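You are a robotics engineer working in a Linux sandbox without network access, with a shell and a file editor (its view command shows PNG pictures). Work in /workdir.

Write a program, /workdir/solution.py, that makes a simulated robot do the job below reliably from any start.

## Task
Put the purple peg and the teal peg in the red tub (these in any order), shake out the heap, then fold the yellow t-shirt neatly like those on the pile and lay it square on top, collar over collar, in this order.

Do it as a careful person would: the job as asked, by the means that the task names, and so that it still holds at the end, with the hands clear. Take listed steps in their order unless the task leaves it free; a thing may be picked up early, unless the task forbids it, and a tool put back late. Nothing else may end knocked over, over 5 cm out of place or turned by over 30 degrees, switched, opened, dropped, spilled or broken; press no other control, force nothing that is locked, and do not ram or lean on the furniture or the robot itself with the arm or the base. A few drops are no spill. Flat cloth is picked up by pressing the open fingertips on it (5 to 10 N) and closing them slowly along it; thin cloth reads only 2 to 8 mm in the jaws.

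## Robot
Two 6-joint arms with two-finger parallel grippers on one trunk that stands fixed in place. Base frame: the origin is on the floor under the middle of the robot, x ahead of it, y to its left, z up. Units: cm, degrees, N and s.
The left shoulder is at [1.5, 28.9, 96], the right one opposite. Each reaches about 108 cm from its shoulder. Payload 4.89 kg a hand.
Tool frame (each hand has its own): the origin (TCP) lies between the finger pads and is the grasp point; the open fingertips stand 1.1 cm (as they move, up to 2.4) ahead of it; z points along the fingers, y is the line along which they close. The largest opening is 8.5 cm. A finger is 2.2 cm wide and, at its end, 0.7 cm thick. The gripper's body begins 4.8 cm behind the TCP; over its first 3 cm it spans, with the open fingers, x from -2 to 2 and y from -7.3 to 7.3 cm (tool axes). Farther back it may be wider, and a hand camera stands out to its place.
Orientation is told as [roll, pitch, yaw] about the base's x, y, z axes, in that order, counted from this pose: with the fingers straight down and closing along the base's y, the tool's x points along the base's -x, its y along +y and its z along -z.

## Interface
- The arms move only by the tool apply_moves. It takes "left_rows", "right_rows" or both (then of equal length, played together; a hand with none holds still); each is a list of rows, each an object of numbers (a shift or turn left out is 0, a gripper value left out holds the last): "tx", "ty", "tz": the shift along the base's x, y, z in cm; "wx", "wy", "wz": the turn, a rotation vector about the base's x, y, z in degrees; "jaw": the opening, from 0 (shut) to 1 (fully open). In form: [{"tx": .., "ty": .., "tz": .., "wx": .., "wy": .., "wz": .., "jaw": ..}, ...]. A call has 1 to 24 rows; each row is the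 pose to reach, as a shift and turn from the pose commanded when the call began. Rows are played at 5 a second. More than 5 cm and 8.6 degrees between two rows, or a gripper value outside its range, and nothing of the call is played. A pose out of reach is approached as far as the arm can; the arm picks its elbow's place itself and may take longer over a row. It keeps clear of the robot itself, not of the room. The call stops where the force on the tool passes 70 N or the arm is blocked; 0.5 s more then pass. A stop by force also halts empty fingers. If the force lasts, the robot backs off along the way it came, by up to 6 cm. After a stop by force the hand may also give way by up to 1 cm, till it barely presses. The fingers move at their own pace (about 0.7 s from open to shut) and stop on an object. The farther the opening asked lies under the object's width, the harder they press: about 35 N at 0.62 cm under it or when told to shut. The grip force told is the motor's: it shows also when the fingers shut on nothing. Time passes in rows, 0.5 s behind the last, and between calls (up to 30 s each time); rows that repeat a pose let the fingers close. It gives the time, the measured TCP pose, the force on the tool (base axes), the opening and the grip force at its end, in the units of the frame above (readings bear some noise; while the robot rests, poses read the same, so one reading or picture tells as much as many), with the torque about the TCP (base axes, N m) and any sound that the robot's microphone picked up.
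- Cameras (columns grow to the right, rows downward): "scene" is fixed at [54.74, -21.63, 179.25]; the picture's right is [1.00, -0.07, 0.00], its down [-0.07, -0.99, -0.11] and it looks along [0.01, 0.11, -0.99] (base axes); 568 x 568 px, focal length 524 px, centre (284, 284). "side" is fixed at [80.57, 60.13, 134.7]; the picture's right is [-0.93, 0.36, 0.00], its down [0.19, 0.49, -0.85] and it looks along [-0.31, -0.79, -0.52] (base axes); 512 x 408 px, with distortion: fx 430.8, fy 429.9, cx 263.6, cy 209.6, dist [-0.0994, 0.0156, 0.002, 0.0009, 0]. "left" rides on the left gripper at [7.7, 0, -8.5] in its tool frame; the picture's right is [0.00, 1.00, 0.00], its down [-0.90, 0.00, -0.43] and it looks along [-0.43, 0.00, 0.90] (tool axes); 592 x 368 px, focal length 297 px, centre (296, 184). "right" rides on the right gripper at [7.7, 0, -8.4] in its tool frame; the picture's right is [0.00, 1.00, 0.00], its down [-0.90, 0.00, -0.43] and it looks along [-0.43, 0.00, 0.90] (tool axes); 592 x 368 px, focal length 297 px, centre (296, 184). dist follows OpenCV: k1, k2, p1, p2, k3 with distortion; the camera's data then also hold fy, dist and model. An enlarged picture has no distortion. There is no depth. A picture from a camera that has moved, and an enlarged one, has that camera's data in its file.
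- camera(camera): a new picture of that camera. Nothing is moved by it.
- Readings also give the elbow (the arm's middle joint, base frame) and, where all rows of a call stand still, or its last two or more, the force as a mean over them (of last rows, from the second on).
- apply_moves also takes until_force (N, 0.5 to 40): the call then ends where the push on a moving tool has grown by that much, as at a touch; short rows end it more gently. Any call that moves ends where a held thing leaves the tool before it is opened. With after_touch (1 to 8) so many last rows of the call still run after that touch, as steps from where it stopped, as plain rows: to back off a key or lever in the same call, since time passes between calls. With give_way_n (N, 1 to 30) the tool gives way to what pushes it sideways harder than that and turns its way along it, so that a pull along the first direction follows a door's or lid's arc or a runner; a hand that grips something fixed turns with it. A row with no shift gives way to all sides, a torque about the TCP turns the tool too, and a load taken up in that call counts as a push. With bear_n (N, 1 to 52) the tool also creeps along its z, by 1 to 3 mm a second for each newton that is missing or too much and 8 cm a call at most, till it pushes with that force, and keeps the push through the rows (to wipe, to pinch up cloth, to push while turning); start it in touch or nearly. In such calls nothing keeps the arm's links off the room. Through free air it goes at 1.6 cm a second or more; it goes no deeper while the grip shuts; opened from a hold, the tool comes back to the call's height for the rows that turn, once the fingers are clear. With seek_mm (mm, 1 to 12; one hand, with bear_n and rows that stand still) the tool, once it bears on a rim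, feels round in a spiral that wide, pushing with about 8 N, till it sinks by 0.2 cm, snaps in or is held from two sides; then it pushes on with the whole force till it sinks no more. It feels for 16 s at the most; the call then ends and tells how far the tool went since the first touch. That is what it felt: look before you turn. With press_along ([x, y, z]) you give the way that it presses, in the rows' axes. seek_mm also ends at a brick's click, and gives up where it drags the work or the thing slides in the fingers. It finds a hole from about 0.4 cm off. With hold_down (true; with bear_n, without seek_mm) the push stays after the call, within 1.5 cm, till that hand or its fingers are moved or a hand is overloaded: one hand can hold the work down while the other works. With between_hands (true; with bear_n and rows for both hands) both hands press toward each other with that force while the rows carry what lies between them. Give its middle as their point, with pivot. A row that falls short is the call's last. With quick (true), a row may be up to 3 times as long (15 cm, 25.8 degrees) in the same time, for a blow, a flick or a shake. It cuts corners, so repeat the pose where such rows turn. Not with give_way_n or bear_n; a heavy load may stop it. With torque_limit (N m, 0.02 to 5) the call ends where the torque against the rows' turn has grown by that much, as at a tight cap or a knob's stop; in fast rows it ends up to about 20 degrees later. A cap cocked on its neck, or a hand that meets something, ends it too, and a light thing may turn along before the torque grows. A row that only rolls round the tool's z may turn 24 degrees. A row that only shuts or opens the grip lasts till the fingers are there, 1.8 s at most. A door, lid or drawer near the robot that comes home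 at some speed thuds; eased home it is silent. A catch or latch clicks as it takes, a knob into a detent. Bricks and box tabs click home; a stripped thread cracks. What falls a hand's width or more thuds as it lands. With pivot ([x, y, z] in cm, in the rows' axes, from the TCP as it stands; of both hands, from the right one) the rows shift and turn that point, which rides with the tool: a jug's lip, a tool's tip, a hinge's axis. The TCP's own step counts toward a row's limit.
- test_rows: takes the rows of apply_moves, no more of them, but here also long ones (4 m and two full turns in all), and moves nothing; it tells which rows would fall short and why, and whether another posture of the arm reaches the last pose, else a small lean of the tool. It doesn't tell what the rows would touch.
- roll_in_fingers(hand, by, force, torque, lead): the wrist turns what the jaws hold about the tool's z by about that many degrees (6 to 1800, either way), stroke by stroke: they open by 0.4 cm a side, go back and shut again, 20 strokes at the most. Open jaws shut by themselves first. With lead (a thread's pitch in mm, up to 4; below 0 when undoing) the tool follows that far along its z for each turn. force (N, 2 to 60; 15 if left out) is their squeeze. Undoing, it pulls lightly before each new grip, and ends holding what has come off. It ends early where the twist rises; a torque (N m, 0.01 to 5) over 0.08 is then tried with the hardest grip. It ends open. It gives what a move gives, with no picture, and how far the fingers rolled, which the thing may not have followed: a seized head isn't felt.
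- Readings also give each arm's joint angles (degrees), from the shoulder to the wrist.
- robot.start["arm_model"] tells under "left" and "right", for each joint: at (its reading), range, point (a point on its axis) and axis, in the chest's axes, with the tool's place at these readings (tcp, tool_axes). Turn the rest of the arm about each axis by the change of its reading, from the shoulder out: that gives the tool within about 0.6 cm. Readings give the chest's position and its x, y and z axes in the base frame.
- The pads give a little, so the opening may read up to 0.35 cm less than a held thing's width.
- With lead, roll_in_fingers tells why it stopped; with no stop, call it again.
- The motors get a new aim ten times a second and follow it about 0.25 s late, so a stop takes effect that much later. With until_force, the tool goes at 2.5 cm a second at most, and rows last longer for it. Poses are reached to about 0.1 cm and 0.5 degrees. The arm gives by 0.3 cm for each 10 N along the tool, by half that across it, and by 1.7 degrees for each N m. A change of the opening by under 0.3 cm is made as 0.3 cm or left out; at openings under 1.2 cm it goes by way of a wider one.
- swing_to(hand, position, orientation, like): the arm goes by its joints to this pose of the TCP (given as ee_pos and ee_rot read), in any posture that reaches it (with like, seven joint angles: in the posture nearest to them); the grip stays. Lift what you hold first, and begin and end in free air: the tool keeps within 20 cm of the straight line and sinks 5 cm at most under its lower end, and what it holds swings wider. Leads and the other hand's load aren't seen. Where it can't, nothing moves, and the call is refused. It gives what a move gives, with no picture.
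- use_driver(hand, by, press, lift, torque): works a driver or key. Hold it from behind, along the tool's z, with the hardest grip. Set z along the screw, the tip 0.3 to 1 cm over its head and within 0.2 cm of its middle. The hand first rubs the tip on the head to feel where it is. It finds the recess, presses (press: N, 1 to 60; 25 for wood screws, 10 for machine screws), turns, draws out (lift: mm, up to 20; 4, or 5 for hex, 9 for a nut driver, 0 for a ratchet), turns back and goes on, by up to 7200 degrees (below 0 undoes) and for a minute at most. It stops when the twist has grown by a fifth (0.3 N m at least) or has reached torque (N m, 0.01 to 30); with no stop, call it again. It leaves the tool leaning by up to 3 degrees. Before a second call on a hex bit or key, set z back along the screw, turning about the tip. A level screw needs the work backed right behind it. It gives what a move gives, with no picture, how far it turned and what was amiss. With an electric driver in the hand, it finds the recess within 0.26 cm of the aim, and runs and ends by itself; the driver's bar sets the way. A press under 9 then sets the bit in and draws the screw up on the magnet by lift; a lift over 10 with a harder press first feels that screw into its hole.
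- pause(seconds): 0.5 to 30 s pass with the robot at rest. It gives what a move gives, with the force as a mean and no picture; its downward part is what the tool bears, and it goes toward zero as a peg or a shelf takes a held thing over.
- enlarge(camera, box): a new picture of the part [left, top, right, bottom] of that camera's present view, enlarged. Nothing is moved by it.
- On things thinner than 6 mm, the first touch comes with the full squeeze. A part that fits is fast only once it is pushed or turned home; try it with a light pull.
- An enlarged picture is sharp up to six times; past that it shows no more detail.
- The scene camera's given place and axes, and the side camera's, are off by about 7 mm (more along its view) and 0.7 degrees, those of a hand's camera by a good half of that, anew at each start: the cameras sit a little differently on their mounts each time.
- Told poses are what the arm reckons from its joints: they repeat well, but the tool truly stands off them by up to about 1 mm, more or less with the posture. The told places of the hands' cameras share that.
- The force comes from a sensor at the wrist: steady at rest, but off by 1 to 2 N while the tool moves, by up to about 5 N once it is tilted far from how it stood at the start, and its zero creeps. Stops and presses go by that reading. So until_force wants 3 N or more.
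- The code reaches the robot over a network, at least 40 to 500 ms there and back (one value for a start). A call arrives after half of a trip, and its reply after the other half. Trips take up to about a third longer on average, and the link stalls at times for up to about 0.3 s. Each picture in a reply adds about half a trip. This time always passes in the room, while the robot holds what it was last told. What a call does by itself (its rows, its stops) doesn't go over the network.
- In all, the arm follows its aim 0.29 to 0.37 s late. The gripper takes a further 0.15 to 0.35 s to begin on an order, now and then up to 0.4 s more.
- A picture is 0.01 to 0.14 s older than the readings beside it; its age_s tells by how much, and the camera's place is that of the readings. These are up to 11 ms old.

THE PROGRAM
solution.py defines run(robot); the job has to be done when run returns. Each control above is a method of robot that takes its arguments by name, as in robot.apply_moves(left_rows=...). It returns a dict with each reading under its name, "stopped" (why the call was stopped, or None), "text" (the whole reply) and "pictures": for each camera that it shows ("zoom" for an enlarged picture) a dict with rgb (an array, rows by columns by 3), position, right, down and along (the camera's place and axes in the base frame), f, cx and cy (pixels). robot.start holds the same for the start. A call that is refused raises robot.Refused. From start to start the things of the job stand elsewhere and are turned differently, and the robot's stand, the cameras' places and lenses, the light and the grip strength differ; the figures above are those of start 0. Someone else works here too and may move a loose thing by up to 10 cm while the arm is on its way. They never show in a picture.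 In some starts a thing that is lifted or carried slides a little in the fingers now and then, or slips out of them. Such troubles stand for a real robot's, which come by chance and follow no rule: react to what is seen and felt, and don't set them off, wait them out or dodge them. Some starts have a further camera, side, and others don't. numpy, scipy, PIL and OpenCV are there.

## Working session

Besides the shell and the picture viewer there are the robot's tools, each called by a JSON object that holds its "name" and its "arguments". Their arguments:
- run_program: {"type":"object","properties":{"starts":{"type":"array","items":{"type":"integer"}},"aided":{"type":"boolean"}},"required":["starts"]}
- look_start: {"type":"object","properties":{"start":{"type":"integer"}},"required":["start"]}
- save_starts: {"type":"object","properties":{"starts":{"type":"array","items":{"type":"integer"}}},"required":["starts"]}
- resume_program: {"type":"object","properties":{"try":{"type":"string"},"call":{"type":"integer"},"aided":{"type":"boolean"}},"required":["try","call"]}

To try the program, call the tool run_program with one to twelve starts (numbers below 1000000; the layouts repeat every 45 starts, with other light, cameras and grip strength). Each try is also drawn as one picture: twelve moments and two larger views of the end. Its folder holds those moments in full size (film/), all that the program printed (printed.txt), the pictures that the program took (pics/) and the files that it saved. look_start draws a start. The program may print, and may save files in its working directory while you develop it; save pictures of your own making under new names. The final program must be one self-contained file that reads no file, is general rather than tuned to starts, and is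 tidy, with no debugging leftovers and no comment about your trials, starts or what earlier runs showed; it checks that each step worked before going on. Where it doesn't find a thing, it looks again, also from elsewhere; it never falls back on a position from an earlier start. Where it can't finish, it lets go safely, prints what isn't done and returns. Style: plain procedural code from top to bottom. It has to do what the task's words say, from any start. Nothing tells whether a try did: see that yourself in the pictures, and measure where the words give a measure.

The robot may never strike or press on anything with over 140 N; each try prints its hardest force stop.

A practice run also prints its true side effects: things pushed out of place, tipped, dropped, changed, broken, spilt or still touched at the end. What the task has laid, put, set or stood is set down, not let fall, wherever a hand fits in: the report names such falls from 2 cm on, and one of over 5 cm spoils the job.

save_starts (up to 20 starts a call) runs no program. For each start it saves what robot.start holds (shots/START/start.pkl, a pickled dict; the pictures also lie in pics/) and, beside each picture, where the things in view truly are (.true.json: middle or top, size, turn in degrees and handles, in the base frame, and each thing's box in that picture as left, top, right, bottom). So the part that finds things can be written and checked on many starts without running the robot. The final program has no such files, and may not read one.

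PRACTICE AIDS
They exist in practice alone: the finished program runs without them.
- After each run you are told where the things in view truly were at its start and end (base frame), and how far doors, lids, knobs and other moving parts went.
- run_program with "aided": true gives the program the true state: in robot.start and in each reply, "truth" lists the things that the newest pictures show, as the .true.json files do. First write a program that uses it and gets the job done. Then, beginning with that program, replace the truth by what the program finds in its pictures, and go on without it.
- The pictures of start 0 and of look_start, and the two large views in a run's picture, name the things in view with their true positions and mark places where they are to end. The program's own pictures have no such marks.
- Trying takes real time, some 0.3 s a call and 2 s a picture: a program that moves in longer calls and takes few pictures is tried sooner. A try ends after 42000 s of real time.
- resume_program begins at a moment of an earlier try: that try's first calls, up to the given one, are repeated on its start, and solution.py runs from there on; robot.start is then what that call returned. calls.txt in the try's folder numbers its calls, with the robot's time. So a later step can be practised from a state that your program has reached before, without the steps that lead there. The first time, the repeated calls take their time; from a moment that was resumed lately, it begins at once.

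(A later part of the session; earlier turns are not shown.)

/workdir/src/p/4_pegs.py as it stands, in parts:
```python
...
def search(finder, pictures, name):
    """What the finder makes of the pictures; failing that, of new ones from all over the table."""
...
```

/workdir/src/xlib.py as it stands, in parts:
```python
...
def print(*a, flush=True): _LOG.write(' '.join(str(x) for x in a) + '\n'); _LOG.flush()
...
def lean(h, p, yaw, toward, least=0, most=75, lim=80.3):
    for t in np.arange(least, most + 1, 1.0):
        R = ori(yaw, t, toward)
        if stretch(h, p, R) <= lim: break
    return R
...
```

View /workdir/pics/m.png

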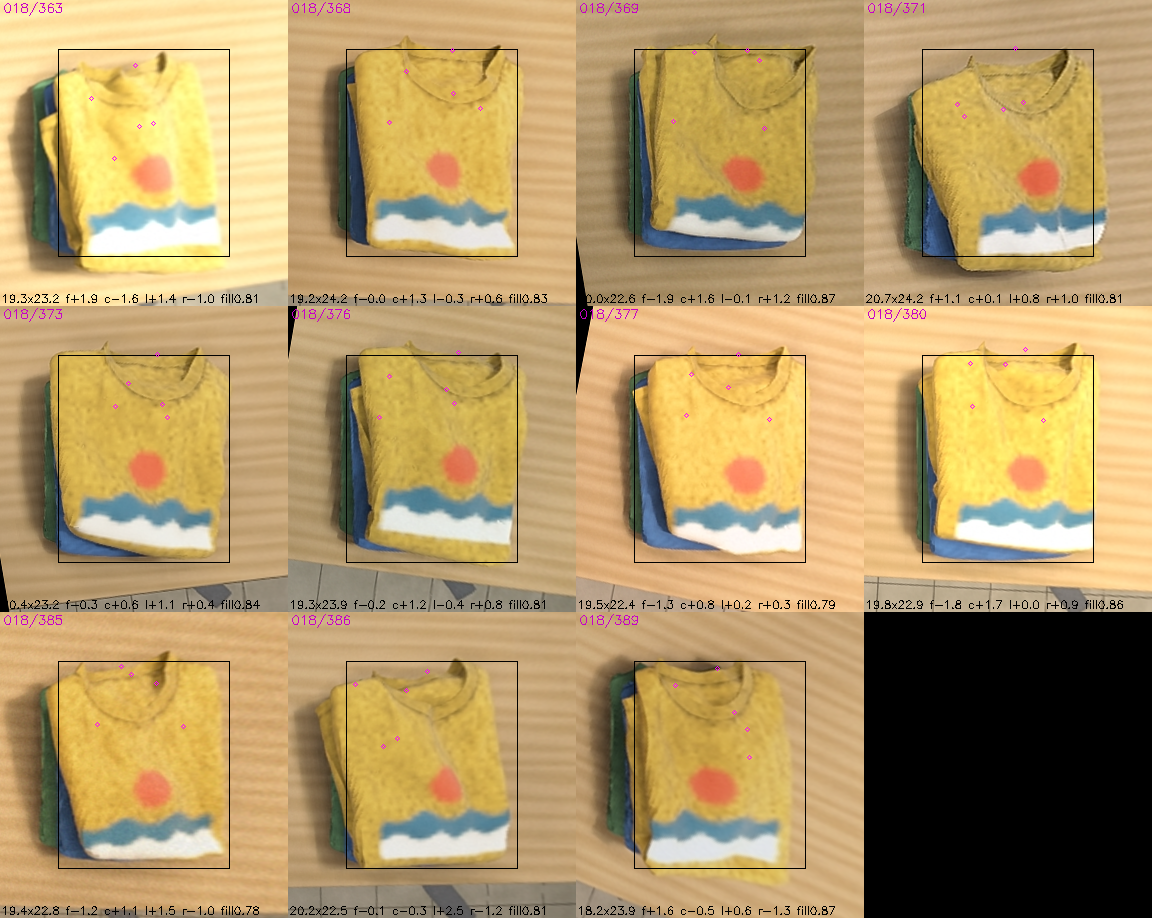

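```bash
cd /workdir; grep -H -E "MISHAP|MISSED|TIGHT" runs/018*/log.txt | cut -c1-260; sed -n 48,112p runs/018_start364/log.txt | cut -c1-330; ls runs/018_start364; cat view.py
```

```text
runs/018_start363/log.txt:  TIGHT release<carry_over overlap 0 strain [0.5392 0] [ 97.6 -13.7  76.1   3.5  39.3 -23.    3. ] [ 65.8 -15.6  75.9   3.5  -0.7  12.    3. ]
runs/018_start364/log.txt:MISHAP a hand fell short of its goal
runs/018_start364/log.txt:MISHAP stopped in row 3 (left hand): the force on the tool passed its limit at 95 N (the readings are from after the stop) (hand on the other arm); the commanded pose is now the measured one
runs/018_start364/log.txt:MISHAP stopped in row 13 (right hand): the held thing left the tool; the commanded pose is now the measured one
runs/018_start371/log.txt:MISHAP stopped in row 10 (right hand): the held thing left the tool; the commanded pose is now the measured one
runs/018_start371/log.txt:  TIGHT drag<draw_onto_pile overlap 0 strain [0 0.6923] [ 52.   36.  112.    0.    0.    0.    8.5] [105.3   2.5  79.   44.8  52.9  24.8   0. ]
runs/018_start371/log.txt:  TIGHT drag<draw_onto_pile overlap 0 strain [0 0.6193] [ 52.   36.  112.    0.    0.    0.    8.5] [106.    0.8  79.   40.5  54.4  24.5   0. ]
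runs/018_start371/log.txt:  TIGHT drag<draw_onto_pile overlap 0 strain [0 0.5601] [ 52.   36.  112.    0.    0.    0.    8.5] [106.8  -1.   79.1  36.2  55.8  24.1   0. ]
runs/018_start376/log.txt:MISSED the fingers caught no cloth
runs/018_start386/log.txt:MISHAP the peg is not in the fingers
runs/018_start389/log.txt:  TIGHT carry_over<fold_side overlap 0 strain [0.536 0] [100.3  -5.3  75.7  12.2  32.5 -18.3   0. ] [ 70.8 -12.8  75.5  12.2  -2.5  11.7   0. ]
runs/018_start389/log.txt:  TIGHT release<carry_over overlap 0 strain [3.554 0] [101.   -8.2  76.   12.2  47.5 -18.3   3. ] [ 71.4 -15.7  75.8  12.2  -2.5  11.7   3. ]
runs/018_start389/log.txt:  TIGHT release<carry_over overlap 0 strain [0.7942 0] [101.1  -9.1  80.7  12.2  47.5 -18.3   3. ] [ 71.6 -16.6  80.5  12.2  -2.5  11.7   3. ]
runs/018_start389/log.txt:MISSED stopped in row 4 (left hand): the arm was blocked (forearm on something outside); the commanded pose is now the measured one
  . travel<look n16  clk 81.6 real 331 | [ 51.8  -3.5 122.4 -33.    7.9  -4.8] F[-1.3  1.6 -0.8] w8.53 | [ 51.8 -22.9 122.4  32.9   7.6   4.6] F[-0.2  0.3  0. ] w8.53  
  . travel<look n2  clk 84.1 real 342 | [ 59.8  -3.6 122.5 -33.    7.9  -4.9] F[-0.4  0.8 -0.4] w8.53 | [ 59.7 -22.9 122.5  33.    7.6   4.7] F[-0.1  0.5 -0.3] w8.53  
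TRUTH heap {centre:[74.7 -12.9 77.2] top_z:85.1 own_corners:[[79.9 -7 74.1] [75.5 -12.7 74.1] [64.3 -9.4 74.1] [84 -14.5 74.1]] lies_open:0.21 neck:[67.2 -17.2 74.5]}
site 0.4131 [ 71. -23.] 90
ends {left:[ 67.  -11.1] right:[ 83.7 -13.6]}
  . travel<pinch n13  clk 88.8 real 418 | [ 67.3 -11.2  76.4 -15.2  11.8  -2.9] F[-1.3  0.4  0. ] w5.51 | [ 83.7 -13.7  76.2 -15.   -0.1  -0.3] F[-0.5  0.1  0.5] w5.51  
  . pinch<pinch_heap n3 {until_force:28} clk 90.5 real 518 | [ 67.4 -11.2  74.1 -15.2  11.9  -2.9] F[-0.9  0.8  1.6] w5.56 | [ 83.7 -13.7  74.  -14.9   0.   -0.2] F[-0.7  0.4  4.9] w5.51  
  . pinch<pinch_heap n1  clk 92.7 real 702 | [ 67.2 -11.1  74.5 -15.2  12.   -2.8] F[0.2 0.4 1.5] w0.65 | [ 83.7 -13.7  74.5 -14.9   0.2  -0.1] F[-0.5  0.1  4.8] w1.69  
  . hang_and_shake<shake_by_ends n13  clk 96.2 real 914 | [ 55.    2.  105.   -6.7   0.    0.2] F[ 2.   0.2 -0.9] w0.60 | [ 86.9   1.9 105.1  -6.7  34.8  14.7] F[-3.  -0.5  2.2] w0.73  
  . draw_taut<hang_and_shake n12 {until_force:3} clk 97.6 real 998 | [ 54.1   2.  105.   -6.7   0.3   0.2] F[ 2.4  1.5 -0.3] w0.57 | [ 88.    1.9 105.   -6.6  34.7  14.7] F[-4.2 -0.1  2.1] w0.73 stopped in row 4 (left hand): the force on the tool changed by as much as was asked; the commanded pose now lies on the row's line, as 
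  . hang_and_shake<shake_by_ends n10 {quick:True} clk 100.4 real 1137 | [ 54.1   2.  105.3  -6.8   0.5   0.1] F[ 3.1  1.  -0.5] w0.52 | [ 88.    1.9 105.1  -6.6  34.8  14.8] F[-4.  -0.3  2.1] w0.73  
  . shake_by_ends<persist n12  clk 104.5 real 1364 | [ 54.9 -23.   76.   -6.2  -0.2   0. ] F[0.6 0.6 1.2] w0.52 | [ 87.  -22.9  76.1  -6.1   0.4   0.5] F[-1.6  0.7  0.6] w0.73  
  . release<shake_by_ends n1  clk 107.1 real 1454 | [ 54.9 -23.   76.   -6.2  -0.2   0.1] F[-0.7  0.7 -0.2] w5.04 | [ 86.9 -22.9  76.1  -6.2   0.2   0.3] F[-0.3  0.1  0.5] w4.97  
  . release<shake_by_ends n3  clk 108.5 real 1485 | [ 54.9 -23.6  81.   -6.2  -0.2   0.1] F[-0.4  0.2 -0.5] w5.04 | [ 86.9 -23.6  81.1  -6.2   0.2   0.4] F[-0.1 -0.3 -0.3] w4.97  
  . travel<look n13  clk 111.8 real 1497 | [ 56.   -1.4 122.4 -32.8   7.3  -4.8] F[-0.6  0.4 -0.2] w8.53 | [ 56.1 -20.6 122.5  33.1   7.8   5.3] F[-0.2  0.   0.8] w8.53  
TRUTH lay1 {centre:[68.9 -21.2 75.7] top_z:79.4 own_corners:[[66.5 -8.2 74.2] [64.6 -14.8 74.6] [52.2 -21.9 75.4] [86.9 -24.5 76]] lies_open:0.32 neck:[71.6 -11.5 74.3]}
print 0 0 0 3.625
site 0.2071 [ 55. -16.] 0
hem [[ 64.  -10.9] [ 86.4 -17.1]] True
  . travel<pinch n13  clk 115.8 real 1515 | [ 65.3 -11.9  76.2 -15.3   3.9  -1.1] F[ 0.   0.2 -0.1] w4.21 | [ 84.9 -17.2  76.2 -15.4   0.2   0. ] F[-0.1 -0.2  0.5] w4.24  
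  . pinch<pinch_edge n3 {until_force:28} clk 117.5 real 1574 | [ 65.3 -12.   74.3 -15.4   4.   -1.4] F[-1.2  0.6  7.5] w4.24 | [ 84.9 -17.2  74.1 -15.3   0.4  -0. ] F[-0.2  0.1  5.7] w4.29  
  . pinch<pinch_edge n5  clk 124.4 real 1924 | [ 65.  -13.3  74.4 -15.3   4.   -1.3] F[-1.   1.3  7. ] w0.65 | [ 84.5 -18.5  74.3 -15.2   0.7   0.2] F[-0.6 -0.3  5. ] w0.29  
  . hang_and_shake<shake_by_hem n15  clk 128.3 real 2055 | [ 64.9  -4.1 116.6 -90.    9.9  -0.1] F[-0.4 -1.9 -1. ] w0.47 | [ 65.  -27.9 116.5 -89.9   0.5  -0.1] F[-0.2  2.8 -0.2] w0.29  
  . draw_taut<hang_and_shake n8 {until_force:3} clk 129.5 real 2091 | [ 64.9  -3.6 116.7 -90.3   9.9  -0.2] F[-0.5 -2.8 -0.9] w0.47 | [ 64.9 -28.3 116.6 -89.9   0.4   0. ] F[ 0.1  3.  -0.6] w0.29 stopped in row 3 (left hand): the force on the tool changed by as much as was asked; the commanded pose now lies on the row's line, as
  . hang_and_shake<shake_by_hem n10 {quick:True} clk 132.5 real 2182 | [ 64.9  -3.6 116.7 -90.1  10.1  -0.1] F[-0.6 -2.9 -0.1] w0.47 | [ 65.  -28.3 116.6 -90.1   0.2  -0.1] F[-0.5  3.1  0.4] w0.29  
  . shake_by_hem<persist n4  clk 134 real 2224 | [ 65.   -3.7 116.  -89.7  40.   -9.6] F[-0.7 -1.1 -1.9] w0.44 | [ 65.  -28.3 116.  -89.9  19.7   0.2] F[0.  3.3 1.8] w0.29  
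swing {left:[ 91.   -3.7 119.  -90.   40.  -10.    0. ] right:[ 91.  -28.3 119.  -90.   20.    0.    0. ]} {left:[ 57.7  -4.2  75.3 -90.   30.   -5.    0. ] right:[ 57.7 -27.8  75.3 -90.   20.    0.    0. ]} [0 0]
  . shake_by_hem<persist n14 {quick:True} clk 137.7 real 2355 | [ 57.7  -4.1  75.3 -89.3  30.7  -4.7] F[ 0.4 -0.8  0.5] w0.47 | [ 57.8 -27.9  75.4 -90.   20.1  -0.2] F[0.5 1.6 1.8] w0.29  
  . release<shake_by_hem n1  clk 139.3 real 2413 | [ 57.7  -4.1  75.3 -89.3  29.9  -4.4] F[-0.2  1.3  2.9] w3.43 | [ 57.8 -27.9  75.4 -90.   20.   -0.2] F[-0.1  0.1  1.7] w3.48  
  . release<shake_by_hem n8  clk 141.9 real 2495 | [ 55.8  -4.1  80.2 -89.8  15.2  -4.8] F[-0.7  1.3 -0.6] w3.48 | [ 55.8 -27.9  80.3 -90.   20.   -0.2] F[-0.1 -0.1  1.6] w3.48  
  . travel<look n17  clk 146 real 2514 | [ 60.1  -6.3 122.3 -32.7   7.1  -4.7] F[-1.2  0.7 -0.8] w8.53 | [ 60.3 -25.7 122.4  33.2   7.8   4.9] F[0.4 0.4 0.5] w8.53  
frame {origin:[ 57.  -19.1] axis:<34.4> width:20.14 length:28.61 middle:[ 68.8 -11. ] sides:[14.04 14.87] area:510.9}
TRUTH lay2 {centre:[66.5 -11.6 75.4] top_z:79.4 own_corners:[[60.2 -4.8 77.8] [68.8 -5.1 75.7] [75.6 1.5 74.8] [63.9 -30.2 75.2]] lies_open:0.37 neck:[58.1 -10.4 76.1]}
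widths [16.4 19.2 21.3 22.  20.  17.5 14.1]
  . travel<look n3  clk 147.7 real 2522 | [ 51.6  -2.4 122.3 -32.8   7.2  -4.7] F[-0.6  0.6  0.2] w8.53 | [ 51.6 -21.8 122.5  33.2   8.    4.9] F[0.1 0.1 0.6] w8.53  
TRUTH heap {centre:[66.5 -11.6 75.4] top_z:79.4 own_corners:[[60.2 -4.8 77.8] [68.8 -5.1 75.7] [75.6 1.5 74.8] [63.9 -30.2 75.2]] lies_open:0.37 neck:[58.1 -10.4 76.1]}
site 0.4447 [ 71. -22.] 90
sleeves {left:[64.  -0.9] right:[ 77.3 -10.8]}
  . travel<pinch n13  clk 151.5 real 2551 | [64.3 -1.4 76.  34.8 -0.3 -0.2] F[ 0.5  1.  -0.2] w4.16 | [ 77.1 -10.4  76.2  34.3   0.1   0.1] F[-0.5 -0.2  0.6] w4.24  
  . pinch<pinch_edge n3 {until_force:28} clk 153.2 real 2626 | [64.4 -1.5 74.1 34.7  0.2 -0.6] F[ 0.1 -0.7  9.9] w4.24 | [ 77.1 -10.4  74.3  34.4   0.2   0.5] F[-1.3 -0.4 10.8] w4.32  
  . pinch<pinch_edge n5  clk 159.8 real 3002 | [65.3 -2.7 74.4 34.6 -0.2 -0.5] F[-0.3  0.1  9.1] w0.44 | [76.4 -9.3 74.5 34.4  0.5  0.1] F[ 0.9 -2.3 10.1] w0.47  
  . hang_and_shake<shake_by_ends n14  clk 163.4 real 3231 | [ 64.    2.3 104.   61.9   1.9  -2.8] F[-39.9 -17.4 -17.2] w0.39 | [ 77.9   3.2 106.3  63.3  27.4  22.9] F[38.2 18.2 18.2] w0.29  
MISHAP a hand fell short of its goal
  . let_go<shake_out n12  clk 166.6 real 3389 | [62.9 -8.8 83.2 60.6 -2.3 -5.7] F[-22.4 -33.4 -28.1] w0.39 | [77.  -7.2 84.7 62.1 23.6 25.5] F[21.9 34.  31.2] w0.29  
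  . let_go<shake_out n8 {until_force:5} clk 170.5 real 3623 | [63.  -8.7 76.2 60.4 -2.2 -5.7] F[-0.4  0.1  1.2] w0.39 | [77.1 -7.2 77.4 62.  23.3 25.3] F[-0.6  0.4  0.9] w0.29 stopped in row 8 (right hand): the force on the tool changed by as much as was asked (hand on the other arm); the commanded pose now lies on the row's lin
  . let_go<shake_out n1  clk 172.1 real 3726 | [62.6 -8.8 75.8 60.2 -2.5 -5.2] F[-7.2 -0.2 -1.8] w3.95 | [77.2 -7.2 77.6 61.8 22.7 25.1] F[6.9 0.6 4.1] w3.95  
  . let_go<shake_out n3  clk 173.4 real 3799 | [62.8 -8.9 88.6 59.5 -3.  -9.5] F[-1.4 -8.9 -3.2] w4.00 | [77.  -7.  89.1 60.8 18.7 24.2] F[0.4 8.7 4. ] w4.00  
  . travel<look n15  clk 174.6 real 3811 | [62.5 -4.9 88.7 52.9 -3.3 -4.2] F[ 0.5 -1.7 -1.1] w4.00 | [76.9 -5.6 89.1 53.4 21.3 16.7] F[0.  0.  1.8] w4.00 stopped in row 3 (left hand): the force on the tool passed its limit at 95 N (the readings are from after the stop) (hand on the other arm); the commanded pose is now the measu
MISHAP stopped in row 3 (left hand): the force on the tool passed its limit at 95 N (the readings are from after the stop) (hand on the other arm); the commanded pose is now the measured one
  . let_go<shake_out n1  clk 175.6 real 3816 | [62.3 -5.3 89.1 55.1 -3.6 -6.9] F[-0.5  0.1 -0.1] w4.21 | [76.7 -5.2 89.2 56.6 20.5 20.3] F[-0.5  0.6  1.6] w4.00  [stops so far: 1, the hardest at 95 N]
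  . travel<look n14  clk 179.2 real 3833 | [ 55.1   1.1 122.5 -30.9   4.9  -5.1] F[-0.5  1.  -0.1] w8.53 | [ 55.3 -17.5 122.5  35.6   8.3   8.6] F[-0.3 -0.6  0.3] w8.53  [stops so far: 1, the hardest at 95 N]
TRUTH heap {centre:[69.1 -8.6 76.1] top_z:79.7 own_corners:[[55.4 -4.6 74.5] [67.1 -7.5 77.3] [66.5 0.5 74.8] [72.9 -9.9 74.2]] lies_open:0.22 neck:[58.1 -9.6 76.2]}
site 0.2405 [ 71. -22.] 90
ends {left:[ 62.4 -12.2] right:[78.1 -3.7]}
  . travel<pinch n24  clk 185.2 real 3861 | [ 62.6 -12.4  84.9  24.9  13.1   0.8] F[-0.3  1.4 -1.1] w5.51 | [78.  -3.2 84.8 35.5  0.4  3.7] F[-0.5 -0.8  0.1] w5.51  [stops so far: 1, the hardest at 95 N]
  . travel<pinch n2  clk 186.4 real 3897 | [ 62.6 -12.5  76.5  25.1  13.2   3.8] F[-0.4  1.2 -0.7] w5.51 | [78.1 -3.3 76.2 35.5  0.4  3.7] F[0.3 0.3 0.2] w5.51  [stops so far: 1, the hardest at 95 N]
  . pinch<pinch_heap n3 {until_force:28} clk 188.1 real 4060 | [ 62.6 -12.4  74.6  25.2  13.2   4.3] F[-2.6  2.2  9.6] w5.67 | [78.1 -3.3 74.  35.5  0.6  3.6] F[-0.2 -0.2  3. ] w5.56  [stops so far: 1, the hardest at 95 N]
  . pinch<pinch_heap n1  clk 189.8 real 4249 | [ 62.5 -12.5  75.   25.2  13.4   4. ] F[-2.   1.9  8.2] w0.83 | [78.  -3.3 74.4 35.5  0.5  3.4] F[-0.5 -0.9  2.9] w0.68  [stops so far: 1, the hardest at 95 N]
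  . hang_and_shake<shake_by_ends n13  clk 193 real 4583 | [ 55.1   1.7 105.1  -1.7  -2.4  -1.6] F[-0.3  0.2 -0.3] w0.73 | [ 86.5   3.2 105.2   8.7  28.3  25.3] F[-0.9 -0.2  2.5] w0.00 stopped in row 13 (right hand): the held thing left the tool; the commanded pose is now the measured one [stops so far: 1, the hardest at 95 N sto
MISHAP stopped in row 13 (right hand): the held thing left the tool; the commanded pose is now the measured one
  . let_go<shake_out n13  clk 196.4 real 4789 | [ 55.1   1.7 105.1  -1.7  -2.4  -1.6] F[ 0.3  0.5 -0.5] w0.73 | [ 52.  -35.9 112.    0.1   0.2   0.3] F[-0.7  0.2 -0.7] w0.00  [stops so far: 1, the hardest at 95 N]
  . let_go<shake_out n15  clk 200.1 real 5025 | [70.3 -8.3 84.  -1.7 -2.3 -1.6] F[-0.5  0.3  1. ] w0.73 | [ 52.  -35.9 112.1   0.1  -0.    0.2] F[-0.5  0.3  0.3] w0.00  [stops so far: 1, the hardest at 95 N]
  . let_go<shake_out n8 {until_force:5} clk 204.1 real 5278 | [70.3 -8.3 76.2 -1.7 -2.2 -1.6] F[-0.5  0.3  5.1] w0.73 | [ 52.  -35.9 112.1   0.1  -0.    0.2] F[-0.5 -0.1  0.5] w0.00  [stops so far: 1, the hardest at 95 N]
  . let_go<shake_out n1  clk 206.1 real 5448 | [70.2 -8.3 76.3 -1.7 -2.3 -1.6] F[-0.6  1.1  1.2] w4.00 | [ 52.  -35.9 112.1   0.1  -0.    0.2] F[-0.5  0.4  0.5] w4.00  [stops so far: 1, the hardest at 95 N]
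  . let_go<shake_out n3  clk 207.4 real 5493 | [70.3 -8.2 89.1 -1.7 -2.2 -1.6] F[0.3 0.4 0.4] w4.03 | [ 52.  -35.9 112.1   0.1  -0.    0.1] F[-0.2  0.2 -0.4] w4.00  [stops so far: 1, the hardest at 95 N]
01_survey.pkl
02_peg.pkl
03_tub.pkl
04_peg.pkl
05_tub.pkl
06_pegs.pkl
07_pile.pkl
08_pile.pkl
09_heap.pkl
10_site.png
11_lay1.pkl
12_site.png
13_lay2.pkl
14_heap.pkl
15_site.png
16_heap.pkl
17_site.png
18_troubleF.pkl
calls.txt
film
film.png
log.txt
pics
printed.txt
solution.py
"""view.py cols px/cm half tag[,tag] run start[,start] [cam index]: top views of the snapshots"""
import pickle,sys,glob,cv2,numpy as np
from ortho import ortho,sheet
def top(f,s,half,k=-1,c=None,z=None):
    d=pickle.load(open(f,'rb')); t=(d['truth'] or {}).get('yellow t-shirt'); tag=f.split('_')[-1][:-4]
    m=None if d['mask'] is None else np.unpackbits(d['mask']).reshape(480,600)
    if tag in('laid','pile'): c=d['pile']['middle']; z=79.5 if tag=='laid' else 78
    if c is None: c=np.argwhere(m).mean(0)/4+[20,-85] if m is not None else t['centre'][:2]
    c=np.round(c); x0,y1=c[0]-half,c[1]+half
    im=ortho(d['pics'][k][1],x0,c[0]+half,c[1]-half,y1,s,z or 74.6).copy(); px=lambda q:(int((q[0]-x0)*s),int((y1-q[1])*s))
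    for x in range(int(np.ceil(x0/10)*10),int(c[0]+half),10):
        cv2.putText(im,str(x),(int((x-x0)*s)-8,10),0,.33,(0,0,255))
        for y in range(int(np.floor(y1/10)*10),int(c[1]-half),-10):
            cv2.circle(im,px((x,y)),1,(0,0,255),-1); cv2.putText(im,str(y),(0,int((y1-y)*s)+4),0,.33,(0,0,255))
    if t:
        for q in list(t['own_corners'])+[t['neck']]: cv2.circle(im,px(q),2,(255,0,255),1)
    cv2.putText(im,f.split('start')[-1][:-4],(3,im.shape[0]-5),0,.42,(200,0,200))
    return im
def files(tags,run,starts): return [f for n in starts.split(',') for f in sorted(glob.glob(f'/workdir/runs/{run}_start{n}/*.pkl')) if f.split('_')[-1][:-4] in tags.split(',')]
if __name__=='__main__':
    cols,s,half,tags,run,starts=sys.argv[1:7]; k=int(sys.argv[7]) if len(sys.argv)>7 else -1
    if half=='raw':
        ims=[]
        for f in files(tags,run,starts):
            ps=pickle.load(open(f,'rb'))['pics']
            for c,p,_ in (ps if len(sys.argv)<8 else [ps[k]]):
                im=cv2.resize(p['rgb'],None,fx=float(s),fy=float(s),interpolation=cv2.INTER_AREA); cv2.putText(im,f.split('start')[-1][:-4]+' '+c,(3,12),0,.42,(255,0,255)); ims.append(im)
        sheet(ims,int(cols))
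    else: sheet([top(f,float(s),float(half),k) for f in files(tags,run,starts)],int(cols))
```

View /workdir/runs/018_start364/film.png

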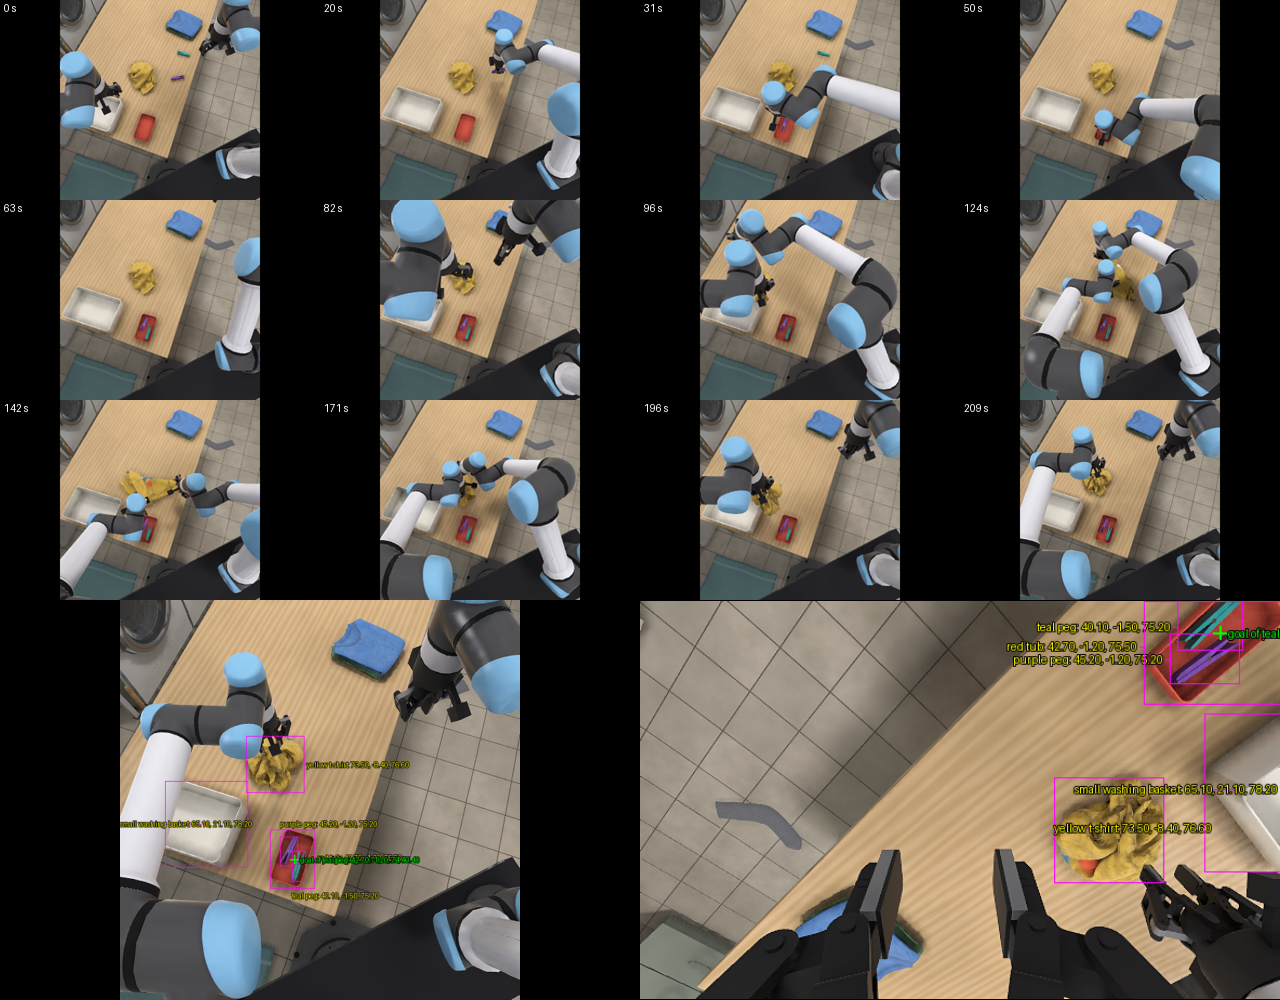

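```bash
cd /workdir; python3 view.py 5 5.5 30 heap,lay1,lay2 018 364,376,371,368; cat > /tmp/hp.py <<'E'
import re,glob,sys,numpy as np
def arr(s): return np.array([float(x) for x in s.split()])
for run in sys.argv[1].split(','):
  for dn in sorted(glob.glob(f'/workdir/runs/{run}_start*')):
    t=open(dn+'/log.txt').read()
    H=re.search(r'TRUTH heap \{centre:\[(.*?)\].*?own_corners:\[\[(.*?)\] \[(.*?)\] \[(.*?)\] \[(.*?)\]\]',t)
    E=re.search(r'\nends \{left:\[(.*?)\] right:\[(.*?)\]',t)
    if not(H and E): continue
    t2=t[E.end():]
    P=re.search(r'pinch<\w+ n1 .*?\| \[(.*?)\] F\[(.*?)\] w(\S+) \| \[(.*?)\] F\[(.*?)\] w(\S+)',t2)
    T=re.search(r'draw_taut<.*?\| \[(.*?)\] F\[(.*?)\] w(\S+) \| \[(.*?)\] F\[(.*?)\] w(\S+)',t2)
    L=re.search(r'TRUTH lay1 .*?lies_open:(\S+)',t2); L2=re.search(r'TRUTH lay2 .*?lies_open:(\S+)',t2)
    c=arr(H[1])[:2]; s=np.sign(arr(H[5])[0]-c[0])
    e=[(arr(E[k])[:2]-c)*s for k in (1,2)]; lean=[arr(P[k])[4:6] for k in (1,4)]; yaw=[arr(P[k])[3] for k in (1,4)]; w=[P[3],P[6]]; tw=[T[3],T[6]]
    o=(0,1) if s>0 else (1,0)
    print(dn[-12:],int(s),*['%5.1f %5.1f yaw %4.0f lean %3.0f %3.0f w %s>%s |'%(*e[k],yaw[k],*(lean[k]*s),w[k],tw[k]) for k in o],'span %.1f'%np.linalg.norm(arr(T[1])[:2]-arr(T[4])[:2]),L and L[1],L2 and L2[1])
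E
python3 /tmp/hp.py 013,014,015,016,017,018
```

```text
013_start135 -1  -9.1   2.6 yaw  -15 lean  -0  -0 w 0.59>0.52 |   8.2  -0.2 yaw  -15 lean  -8   2 w 0.70>0.70 | span 38.9 0.6 0.89
013_start136 1  -8.5   1.6 yaw  -15 lean   8  -2 w 0.48>0.45 |   8.2  -1.5 yaw  -15 lean   0   0 w 0.67>0.64 | span 37.8 0.54 0.93
013_start137 1  -8.6   2.4 yaw  -15 lean  20  -5 w 0.60>0.60 |   7.9  -0.5 yaw  -15 lean  12  -3 w 0.84>0.80 | span 38.0 0.6 0.93
013_start138 -1  -9.9   1.5 yaw   -2 lean  -8   0 w 0.58>0.58 |   8.4  -0.7 yaw  -12 lean -20   4 w 0.68>0.65 | span 39.6 0.6 0.91
013_start139 1  -8.6   1.9 yaw  -15 lean   8  -2 w 0.56>0.49 |   8.6  -1.2 yaw  -15 lean  -4   1 w 0.73>0.69 | span 38.8 0.57 0.9
013_start141 -1  -9.4   2.0 yaw  -15 lean  -4   1 w 0.53>0.45 |   8.6  -0.8 yaw  -15 lean -12   3 w 0.76>0.73 | span 39.9 0.59 0.92
013_start142 -1  -9.0   2.0 yaw  -12 lean  -0  -0 w 0.61>0.46 |   8.6  -0.5 yaw  -12 lean  -8   2 w 0.91>0.68 | span 39.0 0.58 0.92
013_start144 1  -8.4   1.9 yaw  -15 lean   8  -2 w 0.65>0.59 |   8.1  -1.2 yaw  -15 lean   0  -0 w 1.05>0.78 | span 38.0 0.58 0.86
013_start145 1  -9.1   2.8 yaw  -24 lean  15  -7 w 0.44>0.39 |   5.6  -3.0 yaw  -14 lean  16  -4 w 0.69>0.44 | span 33.3 0.43 0.82
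013_start146 1  -9.0   2.0 yaw  -25 lean  22 -10 w 0.48>0.48 |   8.0  -1.2 yaw   -5 lean  24  -2 w 0.64>0.64 | span 39.1 0.61 0.9
013_start149 -1 -10.2   2.1 yaw  -15 lean  -0   0 w 0.52>0.48 |   8.0  -0.9 yaw  -15 lean  -4   1 w 0.88>0.81 | span 40.4 0.62 0.94
013_start152 1  -9.0   2.0 yaw  -12 lean   8  -2 w 0.96>0.61 |   8.3  -1.0 yaw  -12 lean   0   0 w 1.22>0.77 | span 39.0 0.61 0.93
014_start180 -1  -9.2   1.8 yaw  -15 lean  -4   1 w 0.55>0.55 |   8.6  -1.0 yaw  -15 lean -12   3 w 0.84>0.67 | span 39.7 0.6 0.93
014_start183 -1  -9.2   1.9 yaw  -15 lean  -8   2 w 0.64>0.40 |   8.5  -0.5 yaw  -16 lean -20   6 w 0.72>0.52 | span 40.0 0.6 0.92
014_start184 1  -9.0   2.0 yaw  -12 lean   8  -2 w 0.64>0.64 |   8.1  -0.9 yaw  -12 lean  -4   1 w 0.80>0.76 | span 38.1 0.6 0.95
014_start185 1  -9.0   1.6 yaw  -15 lean   8  -2 w 0.40>0.40 |   8.3  -1.6 yaw  -15 lean   0  -0 w 0.73>0.69 | span 38.3 0.59 0.88
014_start188 1  -8.8   2.0 yaw  -15 lean   8  -2 w 0.52>0.49 |   7.9  -1.5 yaw  -15 lean   0   0 w 0.68>0.65 | span 38.5 0.62 0.93
014_start189 1  -8.8   1.8 yaw  -15 lean   8  -2 w 0.49>0.43 |   7.7  -1.0 yaw  -15 lean  -0  -0 w 1.15>0.79 | span 37.8 0.56 0.91
014_start190 1  -8.2   2.0 yaw  -25 lean  22 -10 w 0.50>0.47 |   7.8  -1.2 yaw   -5 lean  24  -2 w 0.76>0.72 | span 38.6 0.58 0.97
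014_start192 1  -9.0   2.1 yaw  -15 lean   8  -2 w 0.58>0.48 |   8.1  -1.2 yaw  -15 lean   0  -0 w 0.80>0.77 | span 39.0 0.6 0.92
014_start193 1  -9.0   2.3 yaw  -18 lean   4  -1 w 1.60>0.45 |   7.9  -2.1 yaw  -18 lean   0   0 w 0.77>0.72 | span 38.4 0.61 0.95
014_start195 1  -8.7   1.9 yaw  -15 lean   8  -2 w 0.65>0.61 |   8.3  -1.0 yaw  -15 lean  -4   1 w 0.83>0.76 | span 38.2 0.59 0.92
014_start198 1  -8.7   2.4 yaw  -15 lean   8  -2 w 0.48>0.48 |   8.6  -0.5 yaw  -15 lean   0  -0 w 0.72>0.68 | span 38.9 0.59 0.88
014_start199 1  -8.8   2.3 yaw  -15 lean   8  -2 w 0.56>0.53 |   8.3  -1.0 yaw  -15 lean   0   0 w 0.76>0.76 | span 38.8 0.61 0.93
/015_start20 1  -8.8   2.1 yaw  -12 lean   8  -2 w 1.56>0.68 |   8.1  -0.9 yaw  -12 lean  -0  -0 w 0.77>0.73 | span 38.5 0.6 0.97
/015_start21 1  -8.8   2.1 yaw  -16 lean   8  -2 w 0.49>0.49 |   7.9  -1.0 yaw  -15 lean   0   0 w 0.81>0.76 | span 37.8 0.6 0.92
/015_start22 -1  -8.8   2.2 yaw  -12 lean  -0  -0 w 0.65>0.65 |   8.9  -0.0 yaw  -12 lean  -8   2 w 0.81>0.76 | span 38.9 0.57 0.91
015_start229 1  -9.3   2.4 yaw  -16 lean   7  -2 w 0.56>0.56 |   7.4  -1.1 yaw  -15 lean  -3   1 w 0.80>0.76 | span 38.8 0.63 0.91
/015_start23 1  -8.9   1.9 yaw  -15 lean   8  -2 w 0.48>0.48 |   8.0  -1.0 yaw  -15 lean  -4   1 w 0.70>0.70 | span 38.1 0.59 0.9
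015_start230 1  -8.7   1.9 yaw  -16 lean  12  -3 w 0.59>0.53 |   8.3  -0.7 yaw  -15 lean   4  -1 w 0.82>0.79 | span 38.4 0.57 0.86
015_start233 1  -8.8   1.9 yaw  -15 lean   8  -2 w 1.10>0.49 |   8.6  -1.1 yaw  -15 lean   0  -0 w 0.72>0.68 | span 38.8 0.61 0.87
015_start236 1  -8.4   1.6 yaw  -22 lean  26 -10 w 0.48>0.44 |   7.8  -0.5 yaw   -2 lean  24  -1 w 1.09>0.68 | span 38.0 0.58 0.89
015_start238 1  -9.1   2.3 yaw  -24 lean   4  -2 w 1.09>0.39 |   5.4  -3.8 yaw  -24 lean   0   1 w 0.82>0.62 | span 37.1 0.66 0.89
015_start239 -1  -8.6   1.6 yaw  -15 lean  -0  -0 w 0.45>0.45 |   9.1  -1.4 yaw  -15 lean  -4   2 w 0.80>0.48 | span 40.2 0.58 0.94
/015_start24 1  -8.6   2.0 yaw  -15 lean  16  -4 w 0.64>0.61 |   8.2  -0.3 yaw  -15 lean   4  -1 w 0.70>0.70 | span 38.1 0.6 0.87
/015_start25 1  -9.1   1.7 yaw  -25 lean  22 -10 w 0.52>0.52 |   7.8  -1.3 yaw   -5 lean  24  -2 w 0.68>0.64 | span 39.5 0.59 0.89
016_start270 -1  -9.6   1.5 yaw  -15 lean  -4   1 w 0.76>0.43 |   8.7  -1.3 yaw  -15 lean -12   3 w 1.08>0.71 | span 40.6 0.62 0.92
016_start273 -1  -9.8   2.0 yaw  -15 lean  -8   2 w 0.44>0.40 |   8.6  -0.9 yaw  -15 lean -16   4 w 0.64>0.64 | span 40.3 0.61 0.94
016_start274 1  -8.3   2.7 yaw  -15 lean   8  -2 w 0.99>0.69 |   8.9  -0.1 yaw  -15 lean  -4   1 w 1.56>0.75 | span 38.3 0.59 0.93
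016_start278 1  -8.7   1.6 yaw  -12 lean   8  -2 w 0.52>0.43 |   8.6  -0.4 yaw  -12 lean  -4   1 w 1.87>0.68 | span 38.5 0.54 0.93
016_start280 1  -9.0   1.7 yaw  -22 lean  22  -9 w 0.49>0.49 |   8.2  -0.7 yaw    8 lean  20   3 w 0.57>0.57 | span 39.7 0.59 0.94
016_start281 1  -9.2   2.2 yaw  -25 lean  22 -10 w 0.60>0.60 |   8.3  -0.8 yaw   -5 lean  24  -2 w 1.60>0.68 | span 40.3 0.61 0.94
016_start283 1  -8.4   1.8 yaw  -15 lean   8  -2 w 0.50>0.43 |   9.2  -1.1 yaw  -15 lean   0   0 w 0.61>0.47 | span 39.9 0.55 0.92
016_start284 -1  -9.5   1.7 yaw  -12 lean  -0  -0 w 0.68>0.40 |   8.7  -0.5 yaw  -12 lean  -8   2 w 1.16>0.68 | span 40.0 0.6 0.94
016_start290 1  -8.4   1.7 yaw  -12 lean   8  -2 w 0.46>0.46 |   8.7  -0.8 yaw  -12 lean  -0   0 w 0.72>0.68 | span 38.1 0.58 0.92
016_start292 -1 -10.0   1.9 yaw  -15 lean  -0  -0 w 0.55>0.44 |   8.2  -1.2 yaw  -15 lean  -8   2 w 0.80>0.76 | span 39.7 0.6 0.91
016_start294 1  -8.9   1.7 yaw  -15 lean   8  -2 w 0.48>0.48 |   8.5  -1.6 yaw  -15 lean   0   0 w 0.65>0.60 | span 39.0 0.59 0.91
016_start295 1  -9.0   1.9 yaw  -25 lean  25 -12 w 0.60>0.55 |   9.0  -1.3 yaw   -5 lean  28  -2 w 0.72>0.68 | span 41.6 0.59 0.91
/017_start26 -1  -9.7   1.8 yaw   -5 lean -28   2 w 0.57>0.53 |   8.7  -1.1 yaw  -25 lean -25  12 w 0.67>0.63 | span 40.8 0.56 0.92
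/017_start27 1  -9.5   1.9 yaw  -15 lean   8  -2 w 0.56>0.56 |   7.7  -1.2 yaw  -15 lean   0  -0 w 0.95>0.76 | span 36.8 0.57 0.93
/017_start28 1  -9.0   2.0 yaw  -16 lean   4  -1 w 0.68>0.52 |   8.4  -1.0 yaw  -15 lean  -4   1 w 1.12>0.76 | span 39.0 0.6 0.93
/017_start29 -1 -10.6   1.9 yaw  -12 lean -12   2 w 0.40>0.36 |   7.9  -0.5 yaw  -12 lean -24   5 w 0.68>0.68 | span 41.5 0.59 0.92
017_start315 -1  -9.7   1.8 yaw  -12 lean  -4   1 w 0.63>0.45 |   8.6  -0.6 yaw  -12 lean -12   3 w 0.73>0.66 | span 40.7 0.59 0.93
017_start318 -1  -9.6   1.8 yaw  -15 lean  -8   2 w 0.48>0.44 |   8.7  -1.1 yaw  -15 lean -16   4 w 0.80>0.71 | span 40.0 0.6 0.88
017_start319 1  -8.8   1.8 yaw  -12 lean   8  -2 w 0.53>0.53 |   8.8  -0.8 yaw  -12 lean  -4   1 w 0.80>0.77 | span 38.6 0.57 0.9
017_start323 1  -8.7   2.1 yaw  -15 lean   8  -2 w 0.69>0.64 |   8.7  -1.0 yaw  -15 lean   0  -0 w 0.71>0.69 | span 38.9 0.58 0.86
017_start326 1  -9.0   1.9 yaw  -25 lean  22 -11 w 0.53>0.43 |   8.7  -1.4 yaw   -5 lean  24  -2 w 0.60>0.53 | span 40.7 0.6 0.95
017_start329 -1  -9.8   2.3 yaw  -15 lean  -0   0 w 0.44>0.44 |   8.1  -0.4 yaw  -15 lean  -8   2 w 0.72>0.72 | span 39.9 0.6 0.92
017_start335 1  -9.0   1.7 yaw  -15 lean   8  -2 w 0.44>0.44 |   8.4  -0.8 yaw  -15 lean   0   0 w 0.68>0.68 | span 39.3 0.62 0.95
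017_start337 -1  -9.8   1.8 yaw  -15 lean  -0  -0 w 0.59>0.56 |   8.3  -1.1 yaw  -15 lean  -8   2 w 0.73>0.73 | span 40.1 0.6 0.89
018_start363 -1  -9.1   2.6 yaw  -15 lean  -8   2 w 0.48>0.48 |   9.0  -0.1 yaw  -15 lean -16   4 w 0.80>0.77 | span 40.4 0.6 0.9
018_start364 1  -7.7   1.8 yaw  -15 lean  12  -3 w 0.65>0.57 |   9.0  -0.7 yaw  -15 lean   0  -0 w 1.69>0.73 | span 33.9 0.32 0.37
018_start368 1  -9.4   2.5 yaw  -15 lean   8  -2 w 0.59>0.59 |   8.2  -0.7 yaw  -15 lean   0   0 w 0.74>0.70 | span 39.7 0.61 0.96
018_start369 1  -8.9   2.3 yaw  -15 lean   8  -2 w 1.15>0.48 |   8.6  -0.8 yaw  -15 lean   0   0 w 0.97>0.71 | span 39.3 0.62 0.93
018_start371 1  -8.6   1.2 yaw  -26 lean  26 -12 w 0.49>0.49 |   7.8  -1.1 yaw   -5 lean  24  -2 w 0.73>0.69 | span 38.5 0.61 0.96
018_start373 1  -9.6   1.6 yaw  -12 lean   8  -2 w 0.43>0.43 |   8.1  -1.1 yaw  -12 lean   0   0 w 0.81>0.73 | span 38.9 0.61 0.89
018_start376 -1  -9.8   1.9 yaw  -15 lean   4  -1 w 0.48>0.61 |   8.6  -1.1 yaw  -15 lean  -4   1 w 3.57>0.71 | span 39.3 0.59 0.92
018_start377 1  -9.2   2.1 yaw  -15 lean   8  -3 w 0.65>0.59 |   8.2  -0.7 yaw  -15 lean   0   0 w 0.76>0.76 | span 39.0 0.6 0.95
018_start380 1  -8.6   1.8 yaw  -15 lean   4  -1 w 0.48>0.48 |   9.0  -1.4 yaw  -15 lean  -4   1 w 0.63>0.59 | span 39.2 0.58 0.92
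018_start385 1  -9.0   2.0 yaw  -25 lean  22 -10 w 0.52>0.52 |   8.6  -1.0 yaw   -5 lean  24  -2 w 0.85>0.59 | span 40.7 0.6 0.93
018_start386 -1  -9.4   2.8 yaw   -5 lean -24   2 w 0.68>0.65 |   8.5  -0.3 yaw  -25 lean -22  10 w 0.68>0.65 | span 39.9 0.54 0.93
018_start389 -1  -9.4   1.6 yaw  -12 lean  -8   2 w 1.32>0.44 |   8.7  -0.4 yaw  -12 lean -19   4 w 1.44>0.64 | span 39.1 0.58 0.91
```

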